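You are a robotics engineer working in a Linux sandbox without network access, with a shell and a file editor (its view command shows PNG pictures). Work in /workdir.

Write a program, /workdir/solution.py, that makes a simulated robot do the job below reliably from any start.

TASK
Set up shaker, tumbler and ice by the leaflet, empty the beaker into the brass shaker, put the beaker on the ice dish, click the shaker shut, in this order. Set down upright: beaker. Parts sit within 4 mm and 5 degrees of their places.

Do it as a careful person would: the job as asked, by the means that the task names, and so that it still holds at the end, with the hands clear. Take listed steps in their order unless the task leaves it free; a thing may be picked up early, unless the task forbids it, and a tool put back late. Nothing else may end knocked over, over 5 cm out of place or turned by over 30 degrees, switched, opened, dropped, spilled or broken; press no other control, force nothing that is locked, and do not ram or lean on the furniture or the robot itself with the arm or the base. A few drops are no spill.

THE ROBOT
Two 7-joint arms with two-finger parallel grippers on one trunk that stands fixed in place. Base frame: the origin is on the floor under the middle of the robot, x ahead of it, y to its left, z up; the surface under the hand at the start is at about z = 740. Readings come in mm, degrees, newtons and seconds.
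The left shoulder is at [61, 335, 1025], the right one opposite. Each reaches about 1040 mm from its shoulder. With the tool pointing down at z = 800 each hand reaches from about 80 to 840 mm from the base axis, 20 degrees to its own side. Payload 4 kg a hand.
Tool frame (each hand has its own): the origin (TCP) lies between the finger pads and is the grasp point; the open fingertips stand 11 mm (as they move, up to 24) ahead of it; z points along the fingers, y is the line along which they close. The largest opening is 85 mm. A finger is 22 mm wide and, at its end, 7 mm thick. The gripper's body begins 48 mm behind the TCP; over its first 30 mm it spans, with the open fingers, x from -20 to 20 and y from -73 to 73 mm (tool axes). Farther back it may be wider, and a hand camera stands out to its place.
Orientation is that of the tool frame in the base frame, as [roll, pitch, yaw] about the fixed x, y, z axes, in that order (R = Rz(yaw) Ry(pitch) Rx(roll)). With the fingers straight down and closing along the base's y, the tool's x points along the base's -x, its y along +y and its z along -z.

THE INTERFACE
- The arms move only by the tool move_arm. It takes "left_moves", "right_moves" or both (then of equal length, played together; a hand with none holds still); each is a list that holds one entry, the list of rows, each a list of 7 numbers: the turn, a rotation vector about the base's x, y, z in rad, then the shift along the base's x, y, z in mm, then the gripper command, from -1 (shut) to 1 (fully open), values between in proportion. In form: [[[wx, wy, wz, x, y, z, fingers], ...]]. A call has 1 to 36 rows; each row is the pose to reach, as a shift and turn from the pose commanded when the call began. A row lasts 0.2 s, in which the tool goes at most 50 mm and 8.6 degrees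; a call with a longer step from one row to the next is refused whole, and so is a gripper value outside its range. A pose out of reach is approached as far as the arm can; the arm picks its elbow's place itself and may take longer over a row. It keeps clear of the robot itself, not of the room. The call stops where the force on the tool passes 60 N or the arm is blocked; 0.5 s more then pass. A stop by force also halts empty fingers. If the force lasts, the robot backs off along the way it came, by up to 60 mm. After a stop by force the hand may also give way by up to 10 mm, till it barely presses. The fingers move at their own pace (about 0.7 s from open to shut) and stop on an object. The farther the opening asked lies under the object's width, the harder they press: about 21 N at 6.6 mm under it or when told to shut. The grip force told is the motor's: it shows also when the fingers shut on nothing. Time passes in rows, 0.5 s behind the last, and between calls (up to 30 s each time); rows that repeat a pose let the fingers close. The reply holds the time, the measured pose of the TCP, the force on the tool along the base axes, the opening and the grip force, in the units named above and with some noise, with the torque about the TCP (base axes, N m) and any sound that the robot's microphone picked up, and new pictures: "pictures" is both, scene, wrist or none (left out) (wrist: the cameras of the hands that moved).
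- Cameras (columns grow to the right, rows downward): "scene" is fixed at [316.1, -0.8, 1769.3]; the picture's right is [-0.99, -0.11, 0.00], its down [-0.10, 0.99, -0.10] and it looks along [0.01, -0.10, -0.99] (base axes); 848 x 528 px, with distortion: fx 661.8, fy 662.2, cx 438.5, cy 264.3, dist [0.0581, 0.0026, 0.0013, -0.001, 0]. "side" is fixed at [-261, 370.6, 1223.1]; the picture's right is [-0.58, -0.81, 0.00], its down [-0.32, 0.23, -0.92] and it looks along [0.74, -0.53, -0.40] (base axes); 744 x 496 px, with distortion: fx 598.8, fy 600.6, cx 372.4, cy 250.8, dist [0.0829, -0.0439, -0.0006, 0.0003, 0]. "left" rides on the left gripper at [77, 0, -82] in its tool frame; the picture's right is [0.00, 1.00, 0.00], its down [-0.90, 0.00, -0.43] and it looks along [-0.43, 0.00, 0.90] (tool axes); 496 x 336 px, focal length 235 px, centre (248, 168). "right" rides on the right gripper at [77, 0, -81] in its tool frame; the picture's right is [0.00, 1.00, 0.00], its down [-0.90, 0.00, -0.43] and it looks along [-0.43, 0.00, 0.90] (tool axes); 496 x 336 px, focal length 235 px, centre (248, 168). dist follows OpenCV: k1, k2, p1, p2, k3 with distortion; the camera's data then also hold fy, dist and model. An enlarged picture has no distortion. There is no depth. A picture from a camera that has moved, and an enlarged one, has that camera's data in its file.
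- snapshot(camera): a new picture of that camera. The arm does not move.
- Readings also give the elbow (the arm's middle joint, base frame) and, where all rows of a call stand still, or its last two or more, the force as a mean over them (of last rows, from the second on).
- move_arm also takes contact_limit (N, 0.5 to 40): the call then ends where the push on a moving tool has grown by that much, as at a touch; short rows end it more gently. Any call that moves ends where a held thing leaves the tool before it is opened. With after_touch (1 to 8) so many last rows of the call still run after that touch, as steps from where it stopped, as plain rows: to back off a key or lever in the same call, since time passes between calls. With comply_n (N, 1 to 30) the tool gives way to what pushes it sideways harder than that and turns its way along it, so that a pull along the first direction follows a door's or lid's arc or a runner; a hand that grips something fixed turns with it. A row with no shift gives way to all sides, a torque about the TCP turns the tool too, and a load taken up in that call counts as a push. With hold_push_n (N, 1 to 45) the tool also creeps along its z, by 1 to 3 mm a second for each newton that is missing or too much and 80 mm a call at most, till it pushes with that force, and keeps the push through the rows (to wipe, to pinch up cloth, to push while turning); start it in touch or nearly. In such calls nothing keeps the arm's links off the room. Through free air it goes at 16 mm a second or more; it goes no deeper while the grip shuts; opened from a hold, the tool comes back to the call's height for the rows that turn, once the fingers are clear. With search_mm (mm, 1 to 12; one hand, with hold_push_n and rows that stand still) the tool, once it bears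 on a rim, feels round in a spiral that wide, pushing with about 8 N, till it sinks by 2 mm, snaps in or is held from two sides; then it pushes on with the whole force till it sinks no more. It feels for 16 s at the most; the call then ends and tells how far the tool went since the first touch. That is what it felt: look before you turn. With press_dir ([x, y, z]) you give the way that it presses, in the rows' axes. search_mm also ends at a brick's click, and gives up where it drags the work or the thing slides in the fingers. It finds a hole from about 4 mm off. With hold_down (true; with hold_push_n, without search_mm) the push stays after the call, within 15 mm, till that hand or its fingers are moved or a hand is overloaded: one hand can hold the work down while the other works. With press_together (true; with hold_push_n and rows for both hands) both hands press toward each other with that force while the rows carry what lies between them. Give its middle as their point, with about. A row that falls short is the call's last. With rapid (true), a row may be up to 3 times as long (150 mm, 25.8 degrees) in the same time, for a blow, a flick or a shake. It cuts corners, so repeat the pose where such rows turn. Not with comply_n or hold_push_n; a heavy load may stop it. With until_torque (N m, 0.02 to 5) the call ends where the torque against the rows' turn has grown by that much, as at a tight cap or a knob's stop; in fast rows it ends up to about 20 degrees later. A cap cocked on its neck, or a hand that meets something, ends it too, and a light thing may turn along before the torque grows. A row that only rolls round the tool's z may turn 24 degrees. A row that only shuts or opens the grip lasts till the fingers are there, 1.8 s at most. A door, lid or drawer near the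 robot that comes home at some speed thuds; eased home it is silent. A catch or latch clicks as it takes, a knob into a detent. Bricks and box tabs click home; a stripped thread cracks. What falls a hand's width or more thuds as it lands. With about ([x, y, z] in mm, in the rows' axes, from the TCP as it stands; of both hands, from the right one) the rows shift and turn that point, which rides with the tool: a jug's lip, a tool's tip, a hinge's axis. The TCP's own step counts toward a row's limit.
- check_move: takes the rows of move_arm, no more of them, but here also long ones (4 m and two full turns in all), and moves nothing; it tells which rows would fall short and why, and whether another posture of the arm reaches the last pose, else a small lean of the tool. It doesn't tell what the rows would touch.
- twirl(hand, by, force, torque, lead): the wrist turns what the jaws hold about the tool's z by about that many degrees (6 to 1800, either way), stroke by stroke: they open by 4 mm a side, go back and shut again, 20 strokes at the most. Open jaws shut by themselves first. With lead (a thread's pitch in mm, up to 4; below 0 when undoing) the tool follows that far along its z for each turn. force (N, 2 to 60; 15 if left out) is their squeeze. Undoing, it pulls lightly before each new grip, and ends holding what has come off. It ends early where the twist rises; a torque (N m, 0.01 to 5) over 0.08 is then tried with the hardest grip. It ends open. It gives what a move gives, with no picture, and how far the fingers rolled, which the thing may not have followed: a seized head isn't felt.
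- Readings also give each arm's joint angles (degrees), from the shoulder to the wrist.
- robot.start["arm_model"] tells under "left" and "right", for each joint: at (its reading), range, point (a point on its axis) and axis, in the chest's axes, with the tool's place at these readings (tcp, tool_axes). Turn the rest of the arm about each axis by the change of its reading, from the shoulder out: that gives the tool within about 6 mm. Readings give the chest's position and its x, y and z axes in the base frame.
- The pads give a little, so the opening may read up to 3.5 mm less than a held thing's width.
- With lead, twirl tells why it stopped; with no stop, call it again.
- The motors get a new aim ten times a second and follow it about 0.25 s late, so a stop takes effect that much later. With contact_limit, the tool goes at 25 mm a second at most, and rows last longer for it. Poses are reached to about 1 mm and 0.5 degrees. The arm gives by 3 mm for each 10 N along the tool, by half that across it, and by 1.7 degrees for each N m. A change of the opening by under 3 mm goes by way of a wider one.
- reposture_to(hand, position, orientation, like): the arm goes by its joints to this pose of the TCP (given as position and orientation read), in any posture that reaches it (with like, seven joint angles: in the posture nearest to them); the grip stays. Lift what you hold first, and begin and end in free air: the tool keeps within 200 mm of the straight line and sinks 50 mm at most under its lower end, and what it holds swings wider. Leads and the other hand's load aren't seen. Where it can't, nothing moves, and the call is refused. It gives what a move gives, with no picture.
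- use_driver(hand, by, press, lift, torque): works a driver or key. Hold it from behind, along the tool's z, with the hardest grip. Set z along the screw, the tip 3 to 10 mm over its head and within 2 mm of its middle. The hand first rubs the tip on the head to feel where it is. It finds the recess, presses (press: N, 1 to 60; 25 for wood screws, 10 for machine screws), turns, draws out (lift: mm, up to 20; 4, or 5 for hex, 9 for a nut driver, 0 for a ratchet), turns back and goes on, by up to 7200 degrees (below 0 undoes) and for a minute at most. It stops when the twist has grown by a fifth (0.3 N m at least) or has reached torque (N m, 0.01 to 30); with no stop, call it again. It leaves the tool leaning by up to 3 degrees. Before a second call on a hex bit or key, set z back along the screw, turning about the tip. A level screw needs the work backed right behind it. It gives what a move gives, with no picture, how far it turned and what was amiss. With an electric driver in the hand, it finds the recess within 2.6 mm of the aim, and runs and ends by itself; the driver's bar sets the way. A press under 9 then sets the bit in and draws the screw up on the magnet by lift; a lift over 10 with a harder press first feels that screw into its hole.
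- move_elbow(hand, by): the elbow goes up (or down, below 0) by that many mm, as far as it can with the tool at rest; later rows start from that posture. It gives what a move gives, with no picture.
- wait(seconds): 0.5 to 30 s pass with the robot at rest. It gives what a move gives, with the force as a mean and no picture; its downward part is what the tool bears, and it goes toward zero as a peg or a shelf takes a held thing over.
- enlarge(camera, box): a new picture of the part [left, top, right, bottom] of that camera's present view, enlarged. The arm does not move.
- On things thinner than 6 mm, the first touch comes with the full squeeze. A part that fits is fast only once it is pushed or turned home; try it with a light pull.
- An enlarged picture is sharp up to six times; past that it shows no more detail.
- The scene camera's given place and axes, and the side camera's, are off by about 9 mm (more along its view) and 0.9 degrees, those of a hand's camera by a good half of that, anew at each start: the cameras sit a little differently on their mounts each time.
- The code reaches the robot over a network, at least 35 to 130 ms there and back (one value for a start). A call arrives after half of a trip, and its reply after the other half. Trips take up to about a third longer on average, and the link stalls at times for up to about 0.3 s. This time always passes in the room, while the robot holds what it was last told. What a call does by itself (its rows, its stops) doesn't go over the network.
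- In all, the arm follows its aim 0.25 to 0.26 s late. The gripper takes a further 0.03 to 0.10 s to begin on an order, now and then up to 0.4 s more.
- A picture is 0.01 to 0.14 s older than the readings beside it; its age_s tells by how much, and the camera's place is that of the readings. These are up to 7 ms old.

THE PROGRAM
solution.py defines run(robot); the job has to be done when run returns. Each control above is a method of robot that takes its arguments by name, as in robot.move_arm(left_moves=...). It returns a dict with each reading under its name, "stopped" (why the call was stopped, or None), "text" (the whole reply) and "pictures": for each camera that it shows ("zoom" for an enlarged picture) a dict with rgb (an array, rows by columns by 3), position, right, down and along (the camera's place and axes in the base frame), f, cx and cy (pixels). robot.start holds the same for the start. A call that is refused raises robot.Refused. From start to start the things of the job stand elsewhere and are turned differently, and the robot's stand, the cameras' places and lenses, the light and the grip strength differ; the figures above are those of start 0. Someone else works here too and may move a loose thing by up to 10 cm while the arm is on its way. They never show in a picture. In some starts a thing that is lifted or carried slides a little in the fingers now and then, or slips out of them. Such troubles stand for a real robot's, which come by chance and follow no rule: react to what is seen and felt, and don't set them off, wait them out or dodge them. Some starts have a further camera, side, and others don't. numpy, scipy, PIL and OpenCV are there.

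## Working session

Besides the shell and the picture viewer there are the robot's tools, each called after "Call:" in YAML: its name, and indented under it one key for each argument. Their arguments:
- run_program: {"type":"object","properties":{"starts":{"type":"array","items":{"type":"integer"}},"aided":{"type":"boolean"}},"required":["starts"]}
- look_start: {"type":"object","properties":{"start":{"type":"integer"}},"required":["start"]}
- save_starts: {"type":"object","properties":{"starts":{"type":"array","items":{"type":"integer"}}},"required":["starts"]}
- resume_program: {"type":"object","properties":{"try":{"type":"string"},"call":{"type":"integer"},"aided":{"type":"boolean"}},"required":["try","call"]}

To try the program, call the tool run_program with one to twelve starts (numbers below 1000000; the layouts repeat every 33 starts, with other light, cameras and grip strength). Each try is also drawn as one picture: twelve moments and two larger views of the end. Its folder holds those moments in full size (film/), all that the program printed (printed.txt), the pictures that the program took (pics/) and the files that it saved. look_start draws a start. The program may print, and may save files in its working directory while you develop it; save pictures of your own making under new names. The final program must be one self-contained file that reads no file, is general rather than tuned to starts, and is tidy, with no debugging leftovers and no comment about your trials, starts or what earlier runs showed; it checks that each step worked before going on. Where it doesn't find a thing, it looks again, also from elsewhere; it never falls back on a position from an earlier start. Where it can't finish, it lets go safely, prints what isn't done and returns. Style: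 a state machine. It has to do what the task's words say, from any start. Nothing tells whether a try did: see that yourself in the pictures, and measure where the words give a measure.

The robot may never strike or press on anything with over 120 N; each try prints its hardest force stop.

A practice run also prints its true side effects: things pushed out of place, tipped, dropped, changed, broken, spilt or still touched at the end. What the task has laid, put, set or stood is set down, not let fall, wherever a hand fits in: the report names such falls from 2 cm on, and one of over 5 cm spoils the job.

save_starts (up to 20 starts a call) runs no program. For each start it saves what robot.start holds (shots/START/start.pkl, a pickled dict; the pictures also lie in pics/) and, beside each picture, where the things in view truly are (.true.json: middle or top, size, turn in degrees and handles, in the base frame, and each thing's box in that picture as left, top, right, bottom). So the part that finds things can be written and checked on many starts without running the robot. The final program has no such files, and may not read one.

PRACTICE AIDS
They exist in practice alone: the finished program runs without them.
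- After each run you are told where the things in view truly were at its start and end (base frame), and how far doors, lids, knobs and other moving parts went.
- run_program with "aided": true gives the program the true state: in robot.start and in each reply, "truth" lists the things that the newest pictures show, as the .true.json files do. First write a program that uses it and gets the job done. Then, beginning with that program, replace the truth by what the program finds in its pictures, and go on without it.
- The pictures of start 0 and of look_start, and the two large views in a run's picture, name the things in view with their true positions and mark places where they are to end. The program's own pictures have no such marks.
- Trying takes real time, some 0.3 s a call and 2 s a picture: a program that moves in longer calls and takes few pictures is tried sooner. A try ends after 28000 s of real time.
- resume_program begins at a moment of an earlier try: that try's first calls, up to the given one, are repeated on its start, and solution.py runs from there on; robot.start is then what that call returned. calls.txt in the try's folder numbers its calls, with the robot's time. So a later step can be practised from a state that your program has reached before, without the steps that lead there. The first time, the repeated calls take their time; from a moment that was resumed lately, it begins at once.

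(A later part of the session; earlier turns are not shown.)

```bash
cd /workdir && ls && wc -l src/*.py && cat src/00_head.py src/30_shapes.py
```

```text
build.sh
data
dev
dump.py
m.py
mont.py
pics
runs
shots
solution.py
src
src_v1
src_v2
src_v3
start0
v
   119 src/00_head.py
   189 src/10_arm.py
   242 src/20_view.py
   304 src/30_shapes.py
   308 src/40_find.py
   180 src/50_plan.py
   274 src/60_hand.py
   562 src/70_job.py
  2178 total
"""Sets up a cocktail shaker by its leaflet, fills it from the beaker and clicks it shut.

Lengths are in mm, angles in degrees, forces in N; places are in the robot's base frame.
"""
from itertools import islice, product

import cv2
import numpy as np
from scipy.spatial.transform import Rotation

UP = np.array([0.0, 0.0, 1.0])
HANDS = ("left", "right")
TABLE = 740.0
FULL_OPENING = 85.0
WRIST = 310.0


class Trouble(Exception):
    """A step did not work out."""


# ---------------------------------------------------------------- geometry

def unit(v):
    v = np.asarray(v, float)
    return v / np.maximum(np.linalg.norm(v, axis=-1, keepdims=True), 1e-12)


def level(azimuth):
    """The level unit vector at this azimuth."""
    a = np.radians(azimuth)
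    return np.array([np.cos(a), np.sin(a), 0.0])


def azimuth_of(v):
    return float(np.degrees(np.arctan2(v[1], v[0])))


def angle_between(a, b):
    return float(np.degrees(np.arccos(np.clip(unit(a) @ unit(b), -1, 1))))


def wrap(angle, period=360.0):
    return (angle + period / 2) % period - period / 2


def turn(axis, angle):
    return Rotation.from_rotvec(unit(axis) * np.radians(angle)).as_matrix()


def rotvec(R):
    return Rotation.from_matrix(R).as_rotvec()


def swing(a, b):
    """The least turn that takes direction a to direction b."""
    axis = np.cross(a, b)
    if np.linalg.norm(axis) < 1e-9:
        return np.eye(3) if np.dot(a, b) > 0 else turn(np.cross(a, [0.3, 0.5, 0.8]), 180)
    return turn(axis, angle_between(a, b))


class Pose:
    """A place p and an orientation R."""

    def __init__(self, p=(0, 0, 0), R=None):
        self.p = np.array(p, float)
        self.R = np.eye(3) if R is None else np.array(R, float)

    def __matmul__(self, other):
        return Pose(self.p + self.R @ other.p, self.R @ other.R)

    def __call__(self, points):
        return np.asarray(points, float) @ self.R.T + self.p

    def local(self, points):
        return (np.asarray(points, float) - self.p) @ self.R

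    def inverse(self):
        return Pose(-self.R.T @ self.p, self.R.T)

    def shifted(self, by):
        return Pose(self.p + by, self.R)

    def at_height(self, z):
        return Pose([self.p[0], self.p[1], z], self.R)

    def turned(self, R, about):
        return Pose(about + R @ (self.p - about), R @ self.R)

    def towards(self, other, part):
        step = Rotation.from_rotvec(part * rotvec(other.R @ self.R.T)).as_matrix()
        return Pose(self.p + part * (other.p - self.p), step @ self.R)

    def gap(self, other):
        """Distance and angle to the other pose."""
        angle = np.degrees(np.linalg.norm(rotvec(other.R @ self.R.T)))
        return float(np.linalg.norm(other.p - self.p)), float(angle)

    @property
    def axis(self):
        return self.R[:, 2]

    @property
    def tilt(self):
        return angle_between(self.axis, UP)

    @property
    def yaw(self):
        return azimuth_of(self.R[:, 0])


def tool_axes(heading, lean=0.0):
    """Fingers down with the camera on the heading's side; lean swings them out that way."""
    h, t = level(heading), np.radians(lean)
    x, z = h * np.cos(t) + UP * np.sin(t), h * np.sin(t) - UP * np.cos(t)
    return np.column_stack([x, np.cross(z, x), z])


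# ---------------------------------------------------------------- shapes
# A shape's origin is the middle of its foot. Its outline, as seen from an eye in its own frame,
# is a set of points with their tangents; its distance is below zero inside it.

def circle(radius, z, count=None, x=0.0):
    count = count or int(max(16, radius * 1.5))
    a = (np.arange(count) + 0.5) * 2 * np.pi / count
    return (np.column_stack([x + radius * np.cos(a), radius * np.sin(a), np.full(count, z)]),
            np.column_stack([-np.sin(a), np.cos(a), np.zeros(count)]))


def stroke(start, end, spacing=4.0):
    start, end = np.array(start, float), np.array(end, float)
    count = int(np.linalg.norm(end - start) / spacing) + 2
    return np.linspace(start, end, count), np.tile(unit(end - start), (count, 1))


def joined(lines):
    return np.vstack([line[0] for line in lines]), np.vstack([line[1] for line in lines])


def only(line, keep):
    return line[0][keep], line[1][keep]


def oblong(half_x, half_y, corner, z, corner_points=12):
    """A level rounded oblong, run anticlockwise."""
    x, y = half_x - corner, half_y - corner
    points, tangents = circle(corner, z, corner_points)
    corners = (points + np.sign(points) * [x, y, 0], tangents)
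    return joined([corners, stroke([half_x, -y, z], [half_x, y, z]), stroke([x, half_y, z], [-x, half_y, z]),
                   stroke([-half_x, y, z], [-half_x, -y, z]), stroke([-x, -half_y, z], [x, -half_y, z])])


def facing(line, eye):
    """How far the eye stands on the outer side of each point of a level, anticlockwise line."""
    return ((eye - line[0]) * np.cross(line[1], UP)).sum(1)


class Shape:
    """Its edges are of about that contrast, in colour or in warmth alone; a clear one hides nothing."""

    contrast, by_warmth, clear = 0.04, False, False


class Block(Shape):
    """A shape that fills a box."""

    def __init__(self, length, width, height):
        self.half = np.array([length, width, height]) / 2
        self.height, self.middle = height, UP * height / 2
        self.radius = float(np.hypot(length, width) / 2)

    def distance(self, points):
        out = np.abs(points - self.middle) - self.half
        return np.linalg.norm(np.maximum(out, 0), axis=-1) + np.minimum(out.max(-1), 0)

    def top(self, points):
        """The height of its upper face at the points' x and y."""
        return np.where((np.abs(points[..., :2]) < self.half[:2]).all(-1), self.height, -1e3)

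    def skin(self):
        """Points on its surface, the lowest first."""
        return self.middle + self.half * [(x, y, z) for z in (-1, 0, 1) for x in (-1, 0, 1) for y in (-1, 0, 1)]


class Stand(Block):
    """The slate stand; its wells are given by their place along it and their radius."""

    WELLS = {"shaker": (48.0, 36.0), "tumbler": (-54.0, 31.8)}
    FLOOR = 7.8

    def outline(self, eye):
        rim = oblong(100, 50, 13, 18.5)
        lines = [only(rim, facing(rim, eye) < 0)]
        for x, radius in self.WELLS.values():
            lip, floor = circle(radius + 0.7, 18.3, x=x), circle(radius, self.FLOOR - 0.3, x=x)
            lines += [only(lip, facing(lip, eye) > 0.08 * eye[2]), only(floor, facing(floor, eye) < -0.05 * eye[2])]
        return joined(lines)


class Dish(Block):
    """The shiny dish shows best where its steel ends and the wood begins."""

    contrast, by_warmth = 0.1, True
    FLOOR = 4.0

    def outline(self, eye):
        return oblong(95.5, 39.5, 14.5, 7.2)

    def top(self, points):
        return np.where((np.abs(points[..., :2]) < self.half[:2] - 4).all(-1), self.FLOOR, super().top(points))


class Cube(Block):
    contrast, clear = 0.02, True

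    def outline(self, eye):
        seen, lines = eye - self.middle, []
        for along, a, b in ((0, 1, 2), (1, 2, 0), (2, 0, 1)):
            for sa, sb in ((1, 1), (1, -1), (-1, 1), (-1, -1)):
                if sa * seen[a] > 18.5 or sb * seen[b] > 18.5:
                    mid = self.middle + 17.7 * (sa * np.eye(3)[a] + sb * np.eye(3)[b])
                    lines.append(stroke(mid - 14 * np.eye(3)[along], mid + 14 * np.eye(3)[along], 3))
        return joined(lines) if lines else (np.zeros((0, 3)), np.zeros((0, 3)))


class CubeFromAbove(Cube):
    """Its rounded corners tell it from a cube that shows through it."""

    contrast = 0.05

    def outline(self, eye):
        return oblong(18.5, 18.5, 3, 34, 20)


class Leaflet(Shape):
    """The card on its easel; its origin is the middle of its lower edge, and it leans back along x."""

    radius, height = 290.0, 265.0
    SLOPE = np.array([153.0, 0.0, 265.0])
    middle = SLOPE / 4

    def outline(self, eye):
        side = np.array([0, 210.0, 0])
        return joined([stroke(-side, side, 6)] + [stroke(s * side, s * side + self.SLOPE / 2, 6) for s in (1, -1)])

    def distance(self, points):
        x, y, z = np.moveaxis(points, -1, 0)
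        out = np.stack([points @ unit([-self.SLOPE[2], 0, self.SLOPE[0]]), np.abs(y) - 210, z - 265, x - 200], -1)
        return np.linalg.norm(np.maximum(out, 0), axis=-1) + np.minimum(out.max(-1), 0)


class Round(Shape):
    """A body of revolution, by its profile of (radius, height) and the rings that show as edges.

    With a bead, its one ring is the middle of a round rim of that radius. Rings of the radii in under show from below.
    """

    def __init__(self, profile, rings, bead=0.0, clear=False, under=()):
        self.profile, self.rings, self.bead, self.clear = np.array(profile, float), rings, bead, clear
        self.under = [(radius, 0) for radius in under]
        self.contrast = 0.03 if clear else 0.04
        self.radius, self.height = self.profile.max(0)
        self.middle = UP * self.height / 2
        steps = np.diff(self.profile, axis=0)
        self.normals = np.vstack([[0, -1], unit(np.column_stack([steps[:, 1], -steps[:, 0]])), [0, 1]])

    def radius_at(self, z):
        return np.interp(z, self.profile[:, 1], self.profile[:, 0])

    def skin(self):
        """Points on its surface, the lowest first."""
        heights = np.union1d(self.profile[:, 1], np.arange(0, self.height, 12))
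        return np.vstack([circle(self.radius_at(z), z, 16)[0] for z in heights])

    def near_side(self, eye):
        """Points on that part of its outer wall which the eye sees."""
        points = []
        for a, b, normal in zip(self.profile, self.profile[1:], self.normals[1:]):
            for radius, z in np.linspace(a, b, int(np.linalg.norm(b - a) / 6) + 2)[1:-1]:
                ring = circle(radius, z, 16)
                square = facing(ring, eye) * normal[0] + (eye[2] - z) * normal[1]
                points.append(ring[0][square > 0.15 * np.linalg.norm(eye)])
        return np.vstack(points)

    def outline(self, eye):
        rings = ([] if self.bead else self.rings) + (self.under if eye[2] < 0 else [])
        lines = [circle(*ring) for ring in rings]
        for k, corner in enumerate(self.profile[:-1]):
            if tuple(corner) not in rings:
                ring = circle(*corner)
                out, up = facing(ring, eye), eye[2] - corner[1]
                below, above = (out * n[0] + up * n[1] for n in self.normals[k:k + 2])
                lines.append(only(ring, below * above < 0))
        for a, b, normal in zip(self.profile, self.profile[1:], self.normals[1:]):
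            if normal[0] > 0.3 and b[1] - a[1] > 4:
                cosine = (a[0] - normal[1] / normal[0] * (eye[2] - a[1])) / max(np.hypot(*eye[:2]), 1e-6)
                for side in (1, -1) if abs(cosine) < 0.95 else ():
                    out = level(azimuth_of(eye) + side * np.degrees(np.arccos(cosine)))
                    line = stroke(a[0] * out + a[1] * UP, b[0] * out + b[1] * UP)
                    lines.append(only(line, slice(1, -1)))
        points, tangents = joined(lines)
        ray = points[:, None] + np.geomspace(1.5, 110, 16)[:, None] * unit(eye - points)[:, None]
        z = ray[..., 2]
        inside = (np.hypot(ray[..., 0], ray[..., 1]) < self.radius_at(z) - 0.5) & (z > 0.2) & (z < self.height - 0.2)
        lines = [only((points, tangents), ~inside.any(1))]
        if self.bead:
            points, tangents = circle(*self.rings[0])
            across = self.bead * unit(np.cross(points - eye, tangents))
            under = (eye[2] < self.height) & (facing((points, tangents), eye) < 0)
            lines += [only((points + side * across, tangents), ~under) for side in (1, -1)]
        return joined(lines)

    def distance(self, points):
        r, z = np.hypot(points[..., 0], points[..., 1]), points[..., 2]
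        corners = np.vstack([[0, 0], self.profile, [0, self.height]])
        here, least = np.stack([r, z], -1), np.inf
        for a, b in zip(corners, corners[1:]):
            part = np.clip((here - a) @ (b - a) / ((b - a) @ (b - a)), 0, 1)
            least = np.minimum(least, np.linalg.norm(here - a - part[..., None] * (b - a), axis=-1))
        return np.where((r < self.radius_at(z)) & (z > 0) & (z < self.height), -least, least)


SHAPES = {
    "unseen": Block(1100, 800, 140),
    "board": Block(660, 210, 10),
    "stand": Stand(200, 100, 20),
    "dish": Dish(190, 78, 9),
    "cube": Cube(37, 37, 37),
    "leaflet": Leaflet(),
    "shaker": Round([(33.4, 0), (35.0, 3), (41.5, 117.3)], [(40.5, 116.4)], bead=0.55),
    "tumbler": Round([(29.5, 0), (32.8, 71.5)], [(31.8, 70.4)], bead=1.1, clear=True, under=[29.5]),
    "beaker": Round([(26.3, 0), (28.8, 111.3)], [(27.8, 110)], bead=1.05, clear=True),
    "strainer": Round([(36, 0), (37.5, 7), (41.1, 7.5), (41.1, 8.4), (5, 8.8), (5, 14), (8, 14.5), (7.6, 26.4), (6.5, 27)],
                      [(41.1, 8.4), (35.4, 8.7), (7.6, 26.4)], under=[36]),
    "lid": Round([(43.4, 0), (43.4, 10.4), (39.8, 20), (32, 31), (19.8, 41), (19.8, 58)], [(19.15, 57.8)],
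                 bead=0.6, under=[43.4, 42]),
    "cap": Round([(22.3, 0), (22.3, 19.9), (19.9, 23.6), (1, 23.7)], [(22.3, 19.9), (19.9, 23.6)], under=[22.3, 20.2]),
}
# From close by, the tumbler shows best by the dark bands just within its rim and its foot.
CLOSE_SHAPES = {**SHAPES, "tumbler": Round([(28, 0), (29.5, 1.5), (32.8, 71.5)], [(31, 70.8)], bead=0.9, clear=True)}


class Thing:
    """Something on the table, where it was last seen."""

    def __init__(self, kind, pose, score=1.0):
        self.kind, self.shape, self.pose, self.score = kind, SHAPES[kind], pose, score
        self.size = float(np.hypot(self.shape.radius, self.shape.height / 2))

    @property
    def centre(self):
        return self.pose(self.shape.middle)

    def distance(self, points):
        return self.shape.distance(self.pose.local(points))

    def top(self, points):
        """The height of its upper face over or under the points."""
        local = self.pose.local(points)
        return self.pose(np.column_stack([local[:, :2], self.shape.top(local)]))[:, 2]

    def hides(self, points, eye):
        """Which of the points it keeps the eye from seeing."""
        rays = unit(eye - points)
        nearest = ((self.centre - points) * rays).sum(1)
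        hidden = np.linalg.norm(points + np.maximum(nearest, 0)[:, None] * rays - self.centre, axis=1) < self.size
        if hidden.any():
            along = np.maximum(nearest[hidden, None] + np.linspace(-self.size, self.size, 11), 3)
            probes = points[hidden, None] + along[..., None] * rays[hidden, None]
            hidden[hidden] = (self.distance(probes) < -0.5).any(1)
        return hidden


# ---------------------------------------------------------------- the hand's shape, in the tool frame

CAMERA_PLACE = np.array([77.0, 0.0, -82.0])


def fingertip(opening):
    """How far the fingertips stand ahead of the TCP."""
    return float(np.sqrt(57 ** 2 - (opening / 2 - 6.2) ** 2) - 33)


def finger_parts(opening):
    """Pad, backing, joint and links of a finger on the +y side: a half width in x and corners (y, z)."""
    y, z = opening / 2, fingertip(opening)
    knuckle = np.array([np.interp(opening, [0, 37, 85], [58, 68, 73]), np.interp(opening, [0, 37, 85], [-68, -76, -90])])
    return [(11, [(y, z), (y + 7, z), (y + 7, z - 40), (y, z - 40)]),
            (11, [(y + 7, z - 6), (y + 13.5, z - 7), (y + 13.5, z - 39), (y + 7, z - 39)]),
            (13.5, [(y + 13.5, z - 39), (y + 30, z - 46), (y + 31, z - 55), (y + 13.5, z - 56)]),
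            (13.5, [(y + 31, z - 50), tuple(knuckle), tuple(knuckle - [13, 4]), (y + 18, z - 56)]),
            (19.5, [(y + 1, z - 43), (y + 13, z - 41), (19, -85), (7, -85)]),
            (20, [(0, -55), (24, -55), (38, -85), (0, -85)])]


def finger_mask(view, tool, opening, margin):
    """The pixels of a hand's view that its own fingers cover."""
    mask = np.zeros(view.rgb.shape[:2], np.uint8)
    for half, corners in finger_parts(opening):
        for side in (1, -1):
            points = np.array([[x, side * (y + dy), z + dz] for y, z in corners for x in (-half - margin, half + margin)
                               for dy in (-margin, margin) for dz in (-margin, margin)])
            pixels, depth = view.project(tool(points))
            pixels = np.clip(pixels[depth > 5], -2e4, 2e4).astype(np.int32)
            cv2.fillConvexPoly(mask, cv2.convexHull(pixels), 1)
    return mask > 0


def hand_body(opening):
    """Balls that fill the hand and the wrist, as centres and radii."""
    balls = []
    for half, corners in finger_parts(opening):
        for a, b in zip(corners, corners[1:] + corners[:1]):
            for y, z in np.linspace(a, b, int(np.hypot(a[0] - b[0], a[1] - b[1]) / 9) + 1, endpoint=False):
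                balls += [(x, side * y, z, 0) for x in (-half, 0, half) for side in (1, -1)]
    balls += [(0, 0, -112, 40), (0, 0, -145, 45), (0, 0, -185, 47), (0, 0, -230, 47), (0, 0, -275, 50), (0, 0, -315, 55)]
    balls += [(82 + x, y, -93 + x / 2, 18) for x in (-12, 12) for y in (-12, 12)] + [(55, 0, -125, 18)]
    balls += [(60, y, -185, 28) for y in (-25, 0, 25)] + [(-45, 0, -150, 28)]
    balls = np.array(balls, float)
    return balls[:, :3], balls[:, 3]
```

```bash
cd /workdir && cat src/40_find.py
```

```text
# ---------------------------------------------------------------- finding things

GROUND = ("board", "stand", "dish")
LEVEL = [20, 20, 0.01, 0.01, 0.01, 15]
LEVEL_UNTURNED = [20, 20, 0.01, 0.01, 0.01, 0.01]
DIRECTIONS = BRASS = 8
FULL = 300


def blended(views, grid, z, feature):
    """A colour feature on the plane at height z, averaged over the views that show each place."""
    total, count = np.zeros(grid.size[::-1], np.float32), np.zeros(grid.size[::-1], np.float32)
    for view in views:
        image, valid = view.plan(grid, z)
        total += feature(image) * valid
        count += valid
    return np.where(count > 0, total / np.maximum(count, 1), total.sum() / max(count.sum(), 1)).astype(np.float32)


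def match_pattern(field, grid, z, pattern, size, yaws, count):
    """The places and yaws where the field is most like pattern(x, y), which is 1, -1 or, to ignore, 0."""
    half = int(size / grid.step)
    offsets = np.dstack(np.meshgrid(*[np.arange(-half, half + 1) * grid.step] * 2))
    scores = []
    for yaw in yaws:
        kernel = pattern(offsets @ level(yaw)[:2], offsets @ level(yaw + 90)[:2]).astype(np.float32)
        kernel = np.where(kernel > 0, 1 / (kernel > 0).sum(), kernel / (kernel < 0).sum()).astype(np.float32)
        scores.append(cv2.filter2D(field, -1, kernel, borderType=cv2.BORDER_REPLICATE))
    best = np.argmax(scores, 0)
    return [(score, Pose(grid.place(row, column, z), turn(UP, yaws[best[row, column]])))
            for score, row, column in peaks(np.max(scores, 0), count, int(30 / grid.step))]


def patch(x, y, half_x, half_y, border):
    return 2.0 * ((abs(x) < half_x) & (abs(y) < half_y)) - ((abs(x) < half_x + border) & (abs(y) < half_y + border))


def dish_pattern(x, y):
    return patch(x, y, 95, 39, 14)


def stand_pattern(x, y):
    wells = sum(np.hypot(x - at, y) < radius for at, radius in Stand.WELLS.values())
    return np.where(wells, -1, patch(x, y, 100, 50, 8))


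def leaflet_pattern(x, y):
    return patch(x - 20, y, 20, 212, 30) * (x < 40)


def greyness(rgb):
    return -np.clip(warmth(rgb), 0.05, 0.35)


def paleness(rgb):
    return greyness(rgb) + np.clip(np.asarray(rgb, np.float32)[..., 2] / 700, 0, 0.2)


def guess_stand(views):
    """How well the views show something like the stand, and its rough pose."""
    grid = Grid([100, -600], [950, 600], 4.0)
    field = blended(views, grid, TABLE + 30, lambda rgb: greyness(rgb) - rgb[..., 0] / np.float32(900))
    return match_pattern(field, grid, TABLE + 10, stand_pattern, 125, np.arange(0, 360, 10), 1)[0]


def edge_maps(image, valid, contrast):
    """For each of some directions, how much an edge stands out near each pixel; then brass; then what is valid."""
    slopes, maps = colour_slopes(image, 0.8), []
    valid = cv2.erode(valid.astype(np.uint8), np.ones((7, 7))).astype(np.float32)
    for a in np.arange(DIRECTIONS) * np.pi / DIRECTIONS:
        strength = np.maximum(edge_strength(slopes, np.float32(np.cos(a)), np.float32(np.sin(a))), 0)
        strength = cv2.dilate(strength / (strength + contrast), np.ones((3, 3)))
        maps.append(cv2.blur(strength, (3, 3)) - 0.7 * cv2.blur(strength, (21, 21)))
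    return [(a * valid * FULL).astype(np.int16) for a in maps + [cv2.blur(brassiness(image), (5, 5)), 1]]


def edge_channels(tangents):
    """Which of the edge maps show edges that run these ways."""
    return np.round(np.arctan2(-tangents[..., 0], tangents[..., 1]) / np.pi * DIRECTIONS).astype(int) % DIRECTIONS


class Space:
    """How well some views agree, at each place and height, on a level edge of each direction, and on brass."""

    def __init__(self, views, low, high, step, contrast):
        self.grid, self.pad = Grid(low, high, step), int(105 / step)
        self.heights = np.arange(low[2], high[2] + 2 * step, 2 * step)
        columns, rows = self.grid.size
        self.space = np.zeros((len(self.heights), BRASS + 1, rows + 2 * self.pad, columns + 2 * self.pad), np.int16)
        total = self.space[:, :, self.pad:-self.pad, self.pad:-self.pad]
        count = np.zeros((len(self.heights), 1, rows, columns), np.int16)
        wide, middle = Grid(np.array(low[:2]) - 40, np.array(high[:2]) + 40, step / 2), self.heights.mean()
        for view in views:
            maps, eye = edge_maps(*view.plan(wide, middle), contrast), view.camera.p
            for k, z in enumerate(self.heights):
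                scale = (eye[2] - middle) / (eye[2] - z)
                shift = (eye[:2] + scale * (self.grid.low - eye[:2]) - wide.low) / wide.step
                M = np.column_stack([2 * scale * np.eye(2), shift])
                for layer, source in zip([*total[k], count[k, 0]], maps):
                    layer += cv2.warpAffine(source, M, self.grid.size, flags=cv2.INTER_LINEAR | cv2.WARP_INVERSE_MAP)
        for layer, seen in zip(total, count):
            layer[:] = layer / (seen / np.float32(FULL) + 0.6)

    def match(self, poses, count, line=None, inside=(), outside=()):
        """The best places for an edge line, or for brass with none around it, tried in each of the poses."""
        columns, rows = self.grid.size
        scores = np.zeros((len(poses), rows, columns), np.int16)
        for score, pose in zip(scores, poses):
            if line:
                points, channels = pose(line[0]), edge_channels(line[1] @ pose.R.T)
            else:
                points = pose(np.vstack([inside, outside]))
                channels = np.full(len(points), BRASS)
            layers = np.abs(points[:, 2:] - self.heights).argmin(1)
            cells = self.pad + np.round(points[:, :2] / self.grid.step).astype(int)
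            for k, (layer, channel, (x, y)) in enumerate(zip(layers, channels, cells)):
                add = np.add if line or k < len(inside) else np.subtract
                add(score, self.space[layer, channel, y:y + rows, x:x + columns], out=score)
        best = scores.argmax(0)
        return [poses[best[row, column]].shifted(self.grid.place(row, column, 0))
                for _, row, column in peaks(scores.max(0), count, int(14 / self.grid.step))]


def ground(points, others):
    """The height of the table, board, stand or dish under each point."""
    points = np.atleast_2d(points)
    return np.max([np.full(len(points), TABLE)] + [other.top(points) for other in others if other.kind in GROUND], 0)


def grounded(thing, others):
    """The thing's pose, raised or lowered till it rests on what is under it."""
    skin = thing.shape.skin()
    points = thing.pose(skin - 3 * unit(skin * [1, 1, 0]))
    return thing.pose.shifted(UP * (ground(points, others) - points[:, 2]).max())


def stays_level(shape, pose, others, margin):
    """Whether a thing of this shape, set down level at this pose, has its middle that far within what bears it."""
    foot, under = shape.skin() * [1, 1, 0], [other for other in others if other.kind != "stand"]
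    return (ground(pose(circle(margin, 0)[0]), under) > ground(pose(foot), under).max() - 1).all()


def tilted(tilt, azimuth):
    return turn(level(azimuth + 90), tilt)


def grey_share(points, views, limit):
    """In what share of their views the points are less warm than the limit, or much less than the view as a whole."""
    grey, count = np.zeros((2, len(points)))
    for view in views:
        shown, colours = view.colours(points)
        grey[shown] += warmth(colours) < max(limit, 0.6 * np.median(warmth(view.rgb[::16, ::16])))
        count += shown
    return float(np.mean((grey + 0.05) / (count + 0.1)))


def looks_right(thing, views):
    """From 0 to 1, how well the colours at the thing's pose suit its kind."""
    if thing.kind in ("cube", "stand", "beaker"):
        return 1.0
    if thing.kind == "leaflet":
        margin = stroke([5, -200, 10], [5, 200, 10])
        return float(np.interp(grey_share(thing.pose(margin[0]), views, 0.25), [0.3, 0.9], [0, 1]))
    if thing.kind == "dish":
        lines = [oblong(84, 29, 8, 5), oblong(107, 51, 20, 5)] + [stroke([x, -27, 5], [x, 27, 5]) for x in (-85, 85)]
        within, around, *ends = (grey_share(thing.pose(line[0]), views, 0.14) for line in lines)
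        return float(np.interp(min(within, min(ends) + 0.15, 1.3 - around), [0.3, 0.8], [0, 1]))
    sides = [thing.pose(thing.shape.near_side(thing.pose.local(view.camera.p))) for view in views]
    colours = np.vstack([view.colours(side)[1] for view, side in zip(views, sides)])
    if len(colours) < 8:
        return 0.7
    brass = float(np.interp(brassiness(colours).mean(), [0.15, 0.45], [0, 1]))
    if thing.kind in ("strainer", "tumbler"):
        return (1 - 0.7 * brass) * float(np.interp(np.median(redness(colours)), [0.1, 0.2], [1, 0]))
    return brass


def holds_drink(view, beaker):
    colours = view.colours(beaker.pose(np.vstack([circle(radius, 10, 12)[0] for radius in (6, 12, 18)])))[1]
    return len(colours) > 0 and np.median(redness(colours)) > 0.1


def clashes(thing, others):
    """Whether the thing would take up the room of another one."""
    for other in others:
        if other.kind == "board" or other.kind in GROUND and thing.kind not in ("dish", "leaflet"):
            continue
        a, b = sorted((thing, other), key=lambda one: one.shape.radius)
        if b.distance(a.centre) < (-5 if b.kind == "leaflet" else 0.75 * min(a.shape.radius, a.shape.height / 2)):
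            return True
    return False


def opaque(things):
    return [thing for thing in things if not thing.shape.clear and thing.kind not in GROUND]


def fit_resting(kind, guess, views, reach, others):
    """Fits a thing that rests on something; where it stands about level, it is taken to stand level."""
    shape, hiding = SHAPES[kind], opaque(others)
    freedom = {"leaflet": LEVEL, "dish": [20, 20, 6, 5, 5, 10], "cube": [10, 10, 3, 12, 12, 15]}.get(kind)
    pose, score = fit_pose(shape, guess, views, reach, hiding, freedom)
    if reach > 10:
        pose, score = fit_pose(shape, pose, views, 6, hiding, freedom)
    thing = Thing(kind, pose, score)
    if kind != "leaflet":
        if pose.tilt < 6:
            flat = pose.turned(swing(pose.axis, UP), thing.centre)
            flat, flat_score = fit_pose(shape, flat.at_height(ground(flat.p, others)[0]), views, 3, hiding, LEVEL)
            if flat_score > (0.7 if stays_level(shape, flat, others, 3) else 1.0) * score:
                thing = Thing(kind, flat, max(score, flat_score))
        thing.score *= np.interp(thing.pose.gap(grounded(thing, others))[0], [7, 14], [1, 0.3])
    thing.score *= looks_right(thing, views)
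    return thing


class Search:
    """Looks for things in some views of one part of the table."""

    TILTS = {"shaker": (11,), "tumbler": (9, 16), "beaker": (), "strainer": (7, 13), "lid": (9,), "cap": (16,)}
    FALLEN_TILTS = {"tumbler": (87, 180), "strainer": (151,), "lid": (118, 180), "cap": (90, 180)}

    def __init__(self, views, middle, half):
        self.views, self.low, self.high = views, middle[:2] - half, middle[:2] + half
        self.spaces = {}

    def space(self, fine):
        if fine not in self.spaces:
            bottom, top, step, contrast = (33, 57, 1.4, 0.02) if fine else (8, 132, 2.4, 0.05)
            self.spaces = {fine: Space(self.views, [*self.low, TABLE + bottom], [*self.high, TABLE + top], step, contrast)}
        return self.spaces[fine]

    def pale(self, z, pattern, size, yaws, count):
        grid = Grid(self.low, self.high, 4.0)
        field = blended(self.views, grid, TABLE + z, paleness)
        return [pose for _, pose in match_pattern(field, grid, TABLE + z, pattern, size, yaws, count)]

    def guesses(self, kind, others):
        """Rough poses, each with how far it may be off."""
        shape = SHAPES[kind]
        if kind == "dish":
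            found = self.pale(14, dish_pattern, 125, np.arange(0, 180, 6), 60)
            found = [pose for pose in found if not clashes(Thing(kind, pose), others)]
            return [(pose.at_height(TABLE + z), 7) for pose in found[:6] for z in (0, 10)]
        if kind == "leaflet":
            return [(pose, 16) for pose in self.pale(0, leaflet_pattern, 255, np.arange(-36, 37, 3), 4)]
        if kind == "cube":
            top = joined([stroke(*np.array([[17.7, -14, 36.2], [17.7, 14, 36.2]]) @ turn(UP, a), 3.5) for a in range(0, 360, 90)])
            poses = [Pose(UP * (TABLE + z), turn(UP, yaw)) for z in (0, 10, 14, 18) for yaw in np.arange(0, 90, 7.5)]
            return [(grounded(Thing(kind, pose), others), 4) for pose in self.space(True).match(poses, 10, top)]
        poses = [Pose(UP * TABLE), Pose(UP * (TABLE + 10))]
        poses += [Pose(UP * (TABLE + 6), tilted(tilt, a)) for tilt in self.TILTS[kind] for a in range(0, 360, 45)]
        rings = joined([circle(*ring, 28) for ring in shape.rings + ([(44, 8)] if kind == "lid" else [])])
        found = [(pose, 5) for pose in self.space(False).match(poses, 6, rings)]
        return found + ([(pose, 14) for pose in self.fallen_shakers()] if kind == "shaker" else [])

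    def fallen_shakers(self):
        shape, found = SHAPES["shaker"], []
        inside = [(0, y, z) for y in (-28, -14, 14, 28) for z in range(8, 118, 17)]
        outside = [(0, y, z) for y in (-52, 52) for z in range(8, 118, 17)]
        outside += [(0, y, z) for y in (-25, 0, 25) for z in (-30, -16, 140)]
        for tilt, height in ((87, 37), (55, 59)):
            turns = [tilted(tilt, a) for a in range(0, 360, 12)]
            poses = [Pose(UP * (TABLE + height) - R @ shape.middle, R) for R in turns]
            for pose in self.space(False).match(poses, 2, inside=inside, outside=outside):
                found += [pose, pose.turned(turn(UP, 180), pose(shape.middle))]
        return found

    def fallen(self, kind, tilt, others):
        """Rough poses of a thing that has come to rest at that tilt, by the rings at its two ends."""
        shape, grid, z = SHAPES[kind], Grid(self.low, self.high, 3.5), TABLE + 30
        wide, places = Grid(self.low - 60, self.high + 60, 1.6), grid.points(0).reshape(-1, 3)
        places[:, 2] = ground(places, others) - TABLE
        points, tangents = joined([circle(*ring, 16) for ring in (shape.rings[0], shape.under[0])])
        turns = [tilted(tilt, a) for a in range(0, 360, 12 if tilt < 180 else 360)]
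        poses = [grounded(Thing(kind, Pose(-R @ shape.middle, R)), []) for R in turns]
        scores, count = np.zeros((len(poses), len(places))), np.full(len(places), 0.6)
        for view in self.views:
            maps, eye = np.array(edge_maps(*view.plan(wide, z), 0.05)), view.camera.p
            shown = view.shows(view.project(places + z * UP)[0])
            count += shown
            for score, pose in zip(scores, poses):
                rays, along = places[shown, None] + pose(points) - eye, tangents @ pose.R.T
                slants = rays[..., :2] / rays[..., 2:]
                cells = np.round((eye[:2] + (z - eye[2]) * slants - wide.low) / wide.step).astype(int)
                x, y = np.moveaxis(np.clip(cells, 0, np.array(wide.size) - 1), -1, 0)
                score[shown] += maps[edge_channels(along[:, :2] - along[:, 2:] * slants), y, x].sum(1)
        tops = peaks((scores.max(0) / count).reshape(grid.size[::-1]), 6, 2)
        cells = [row * grid.size[0] + column for _, row, column in tops]
        return [poses[scores[:, cell].argmax()].shifted(places[cell]) for cell in cells]

    def find(self, kind, others, hints=()):
        """The things of this kind that may be there, the likeliest first.

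        Hints are poses worth a try for a thing that was lost; such a thing may also have fallen over.
        """
        guesses = self.guesses(kind, others) + [(grounded(Thing(kind, pose), others), 11) for pose in hints]
        for tilt in self.FALLEN_TILTS.get(kind, ()) if hints else ():
            guesses += [(pose, 7) for pose in self.fallen(kind, tilt, others)]
        guesses = [guess for guess in guesses if not clashes(Thing(kind, guess[0]), others)]
        fitted = [fit_resting(kind, guess, self.views, reach, others) for guess, reach in guesses]
        found = []
        for thing in sorted(fitted, key=lambda thing: -thing.score):
            if not clashes(thing, others + found):
                found.append(thing)
        return found
```

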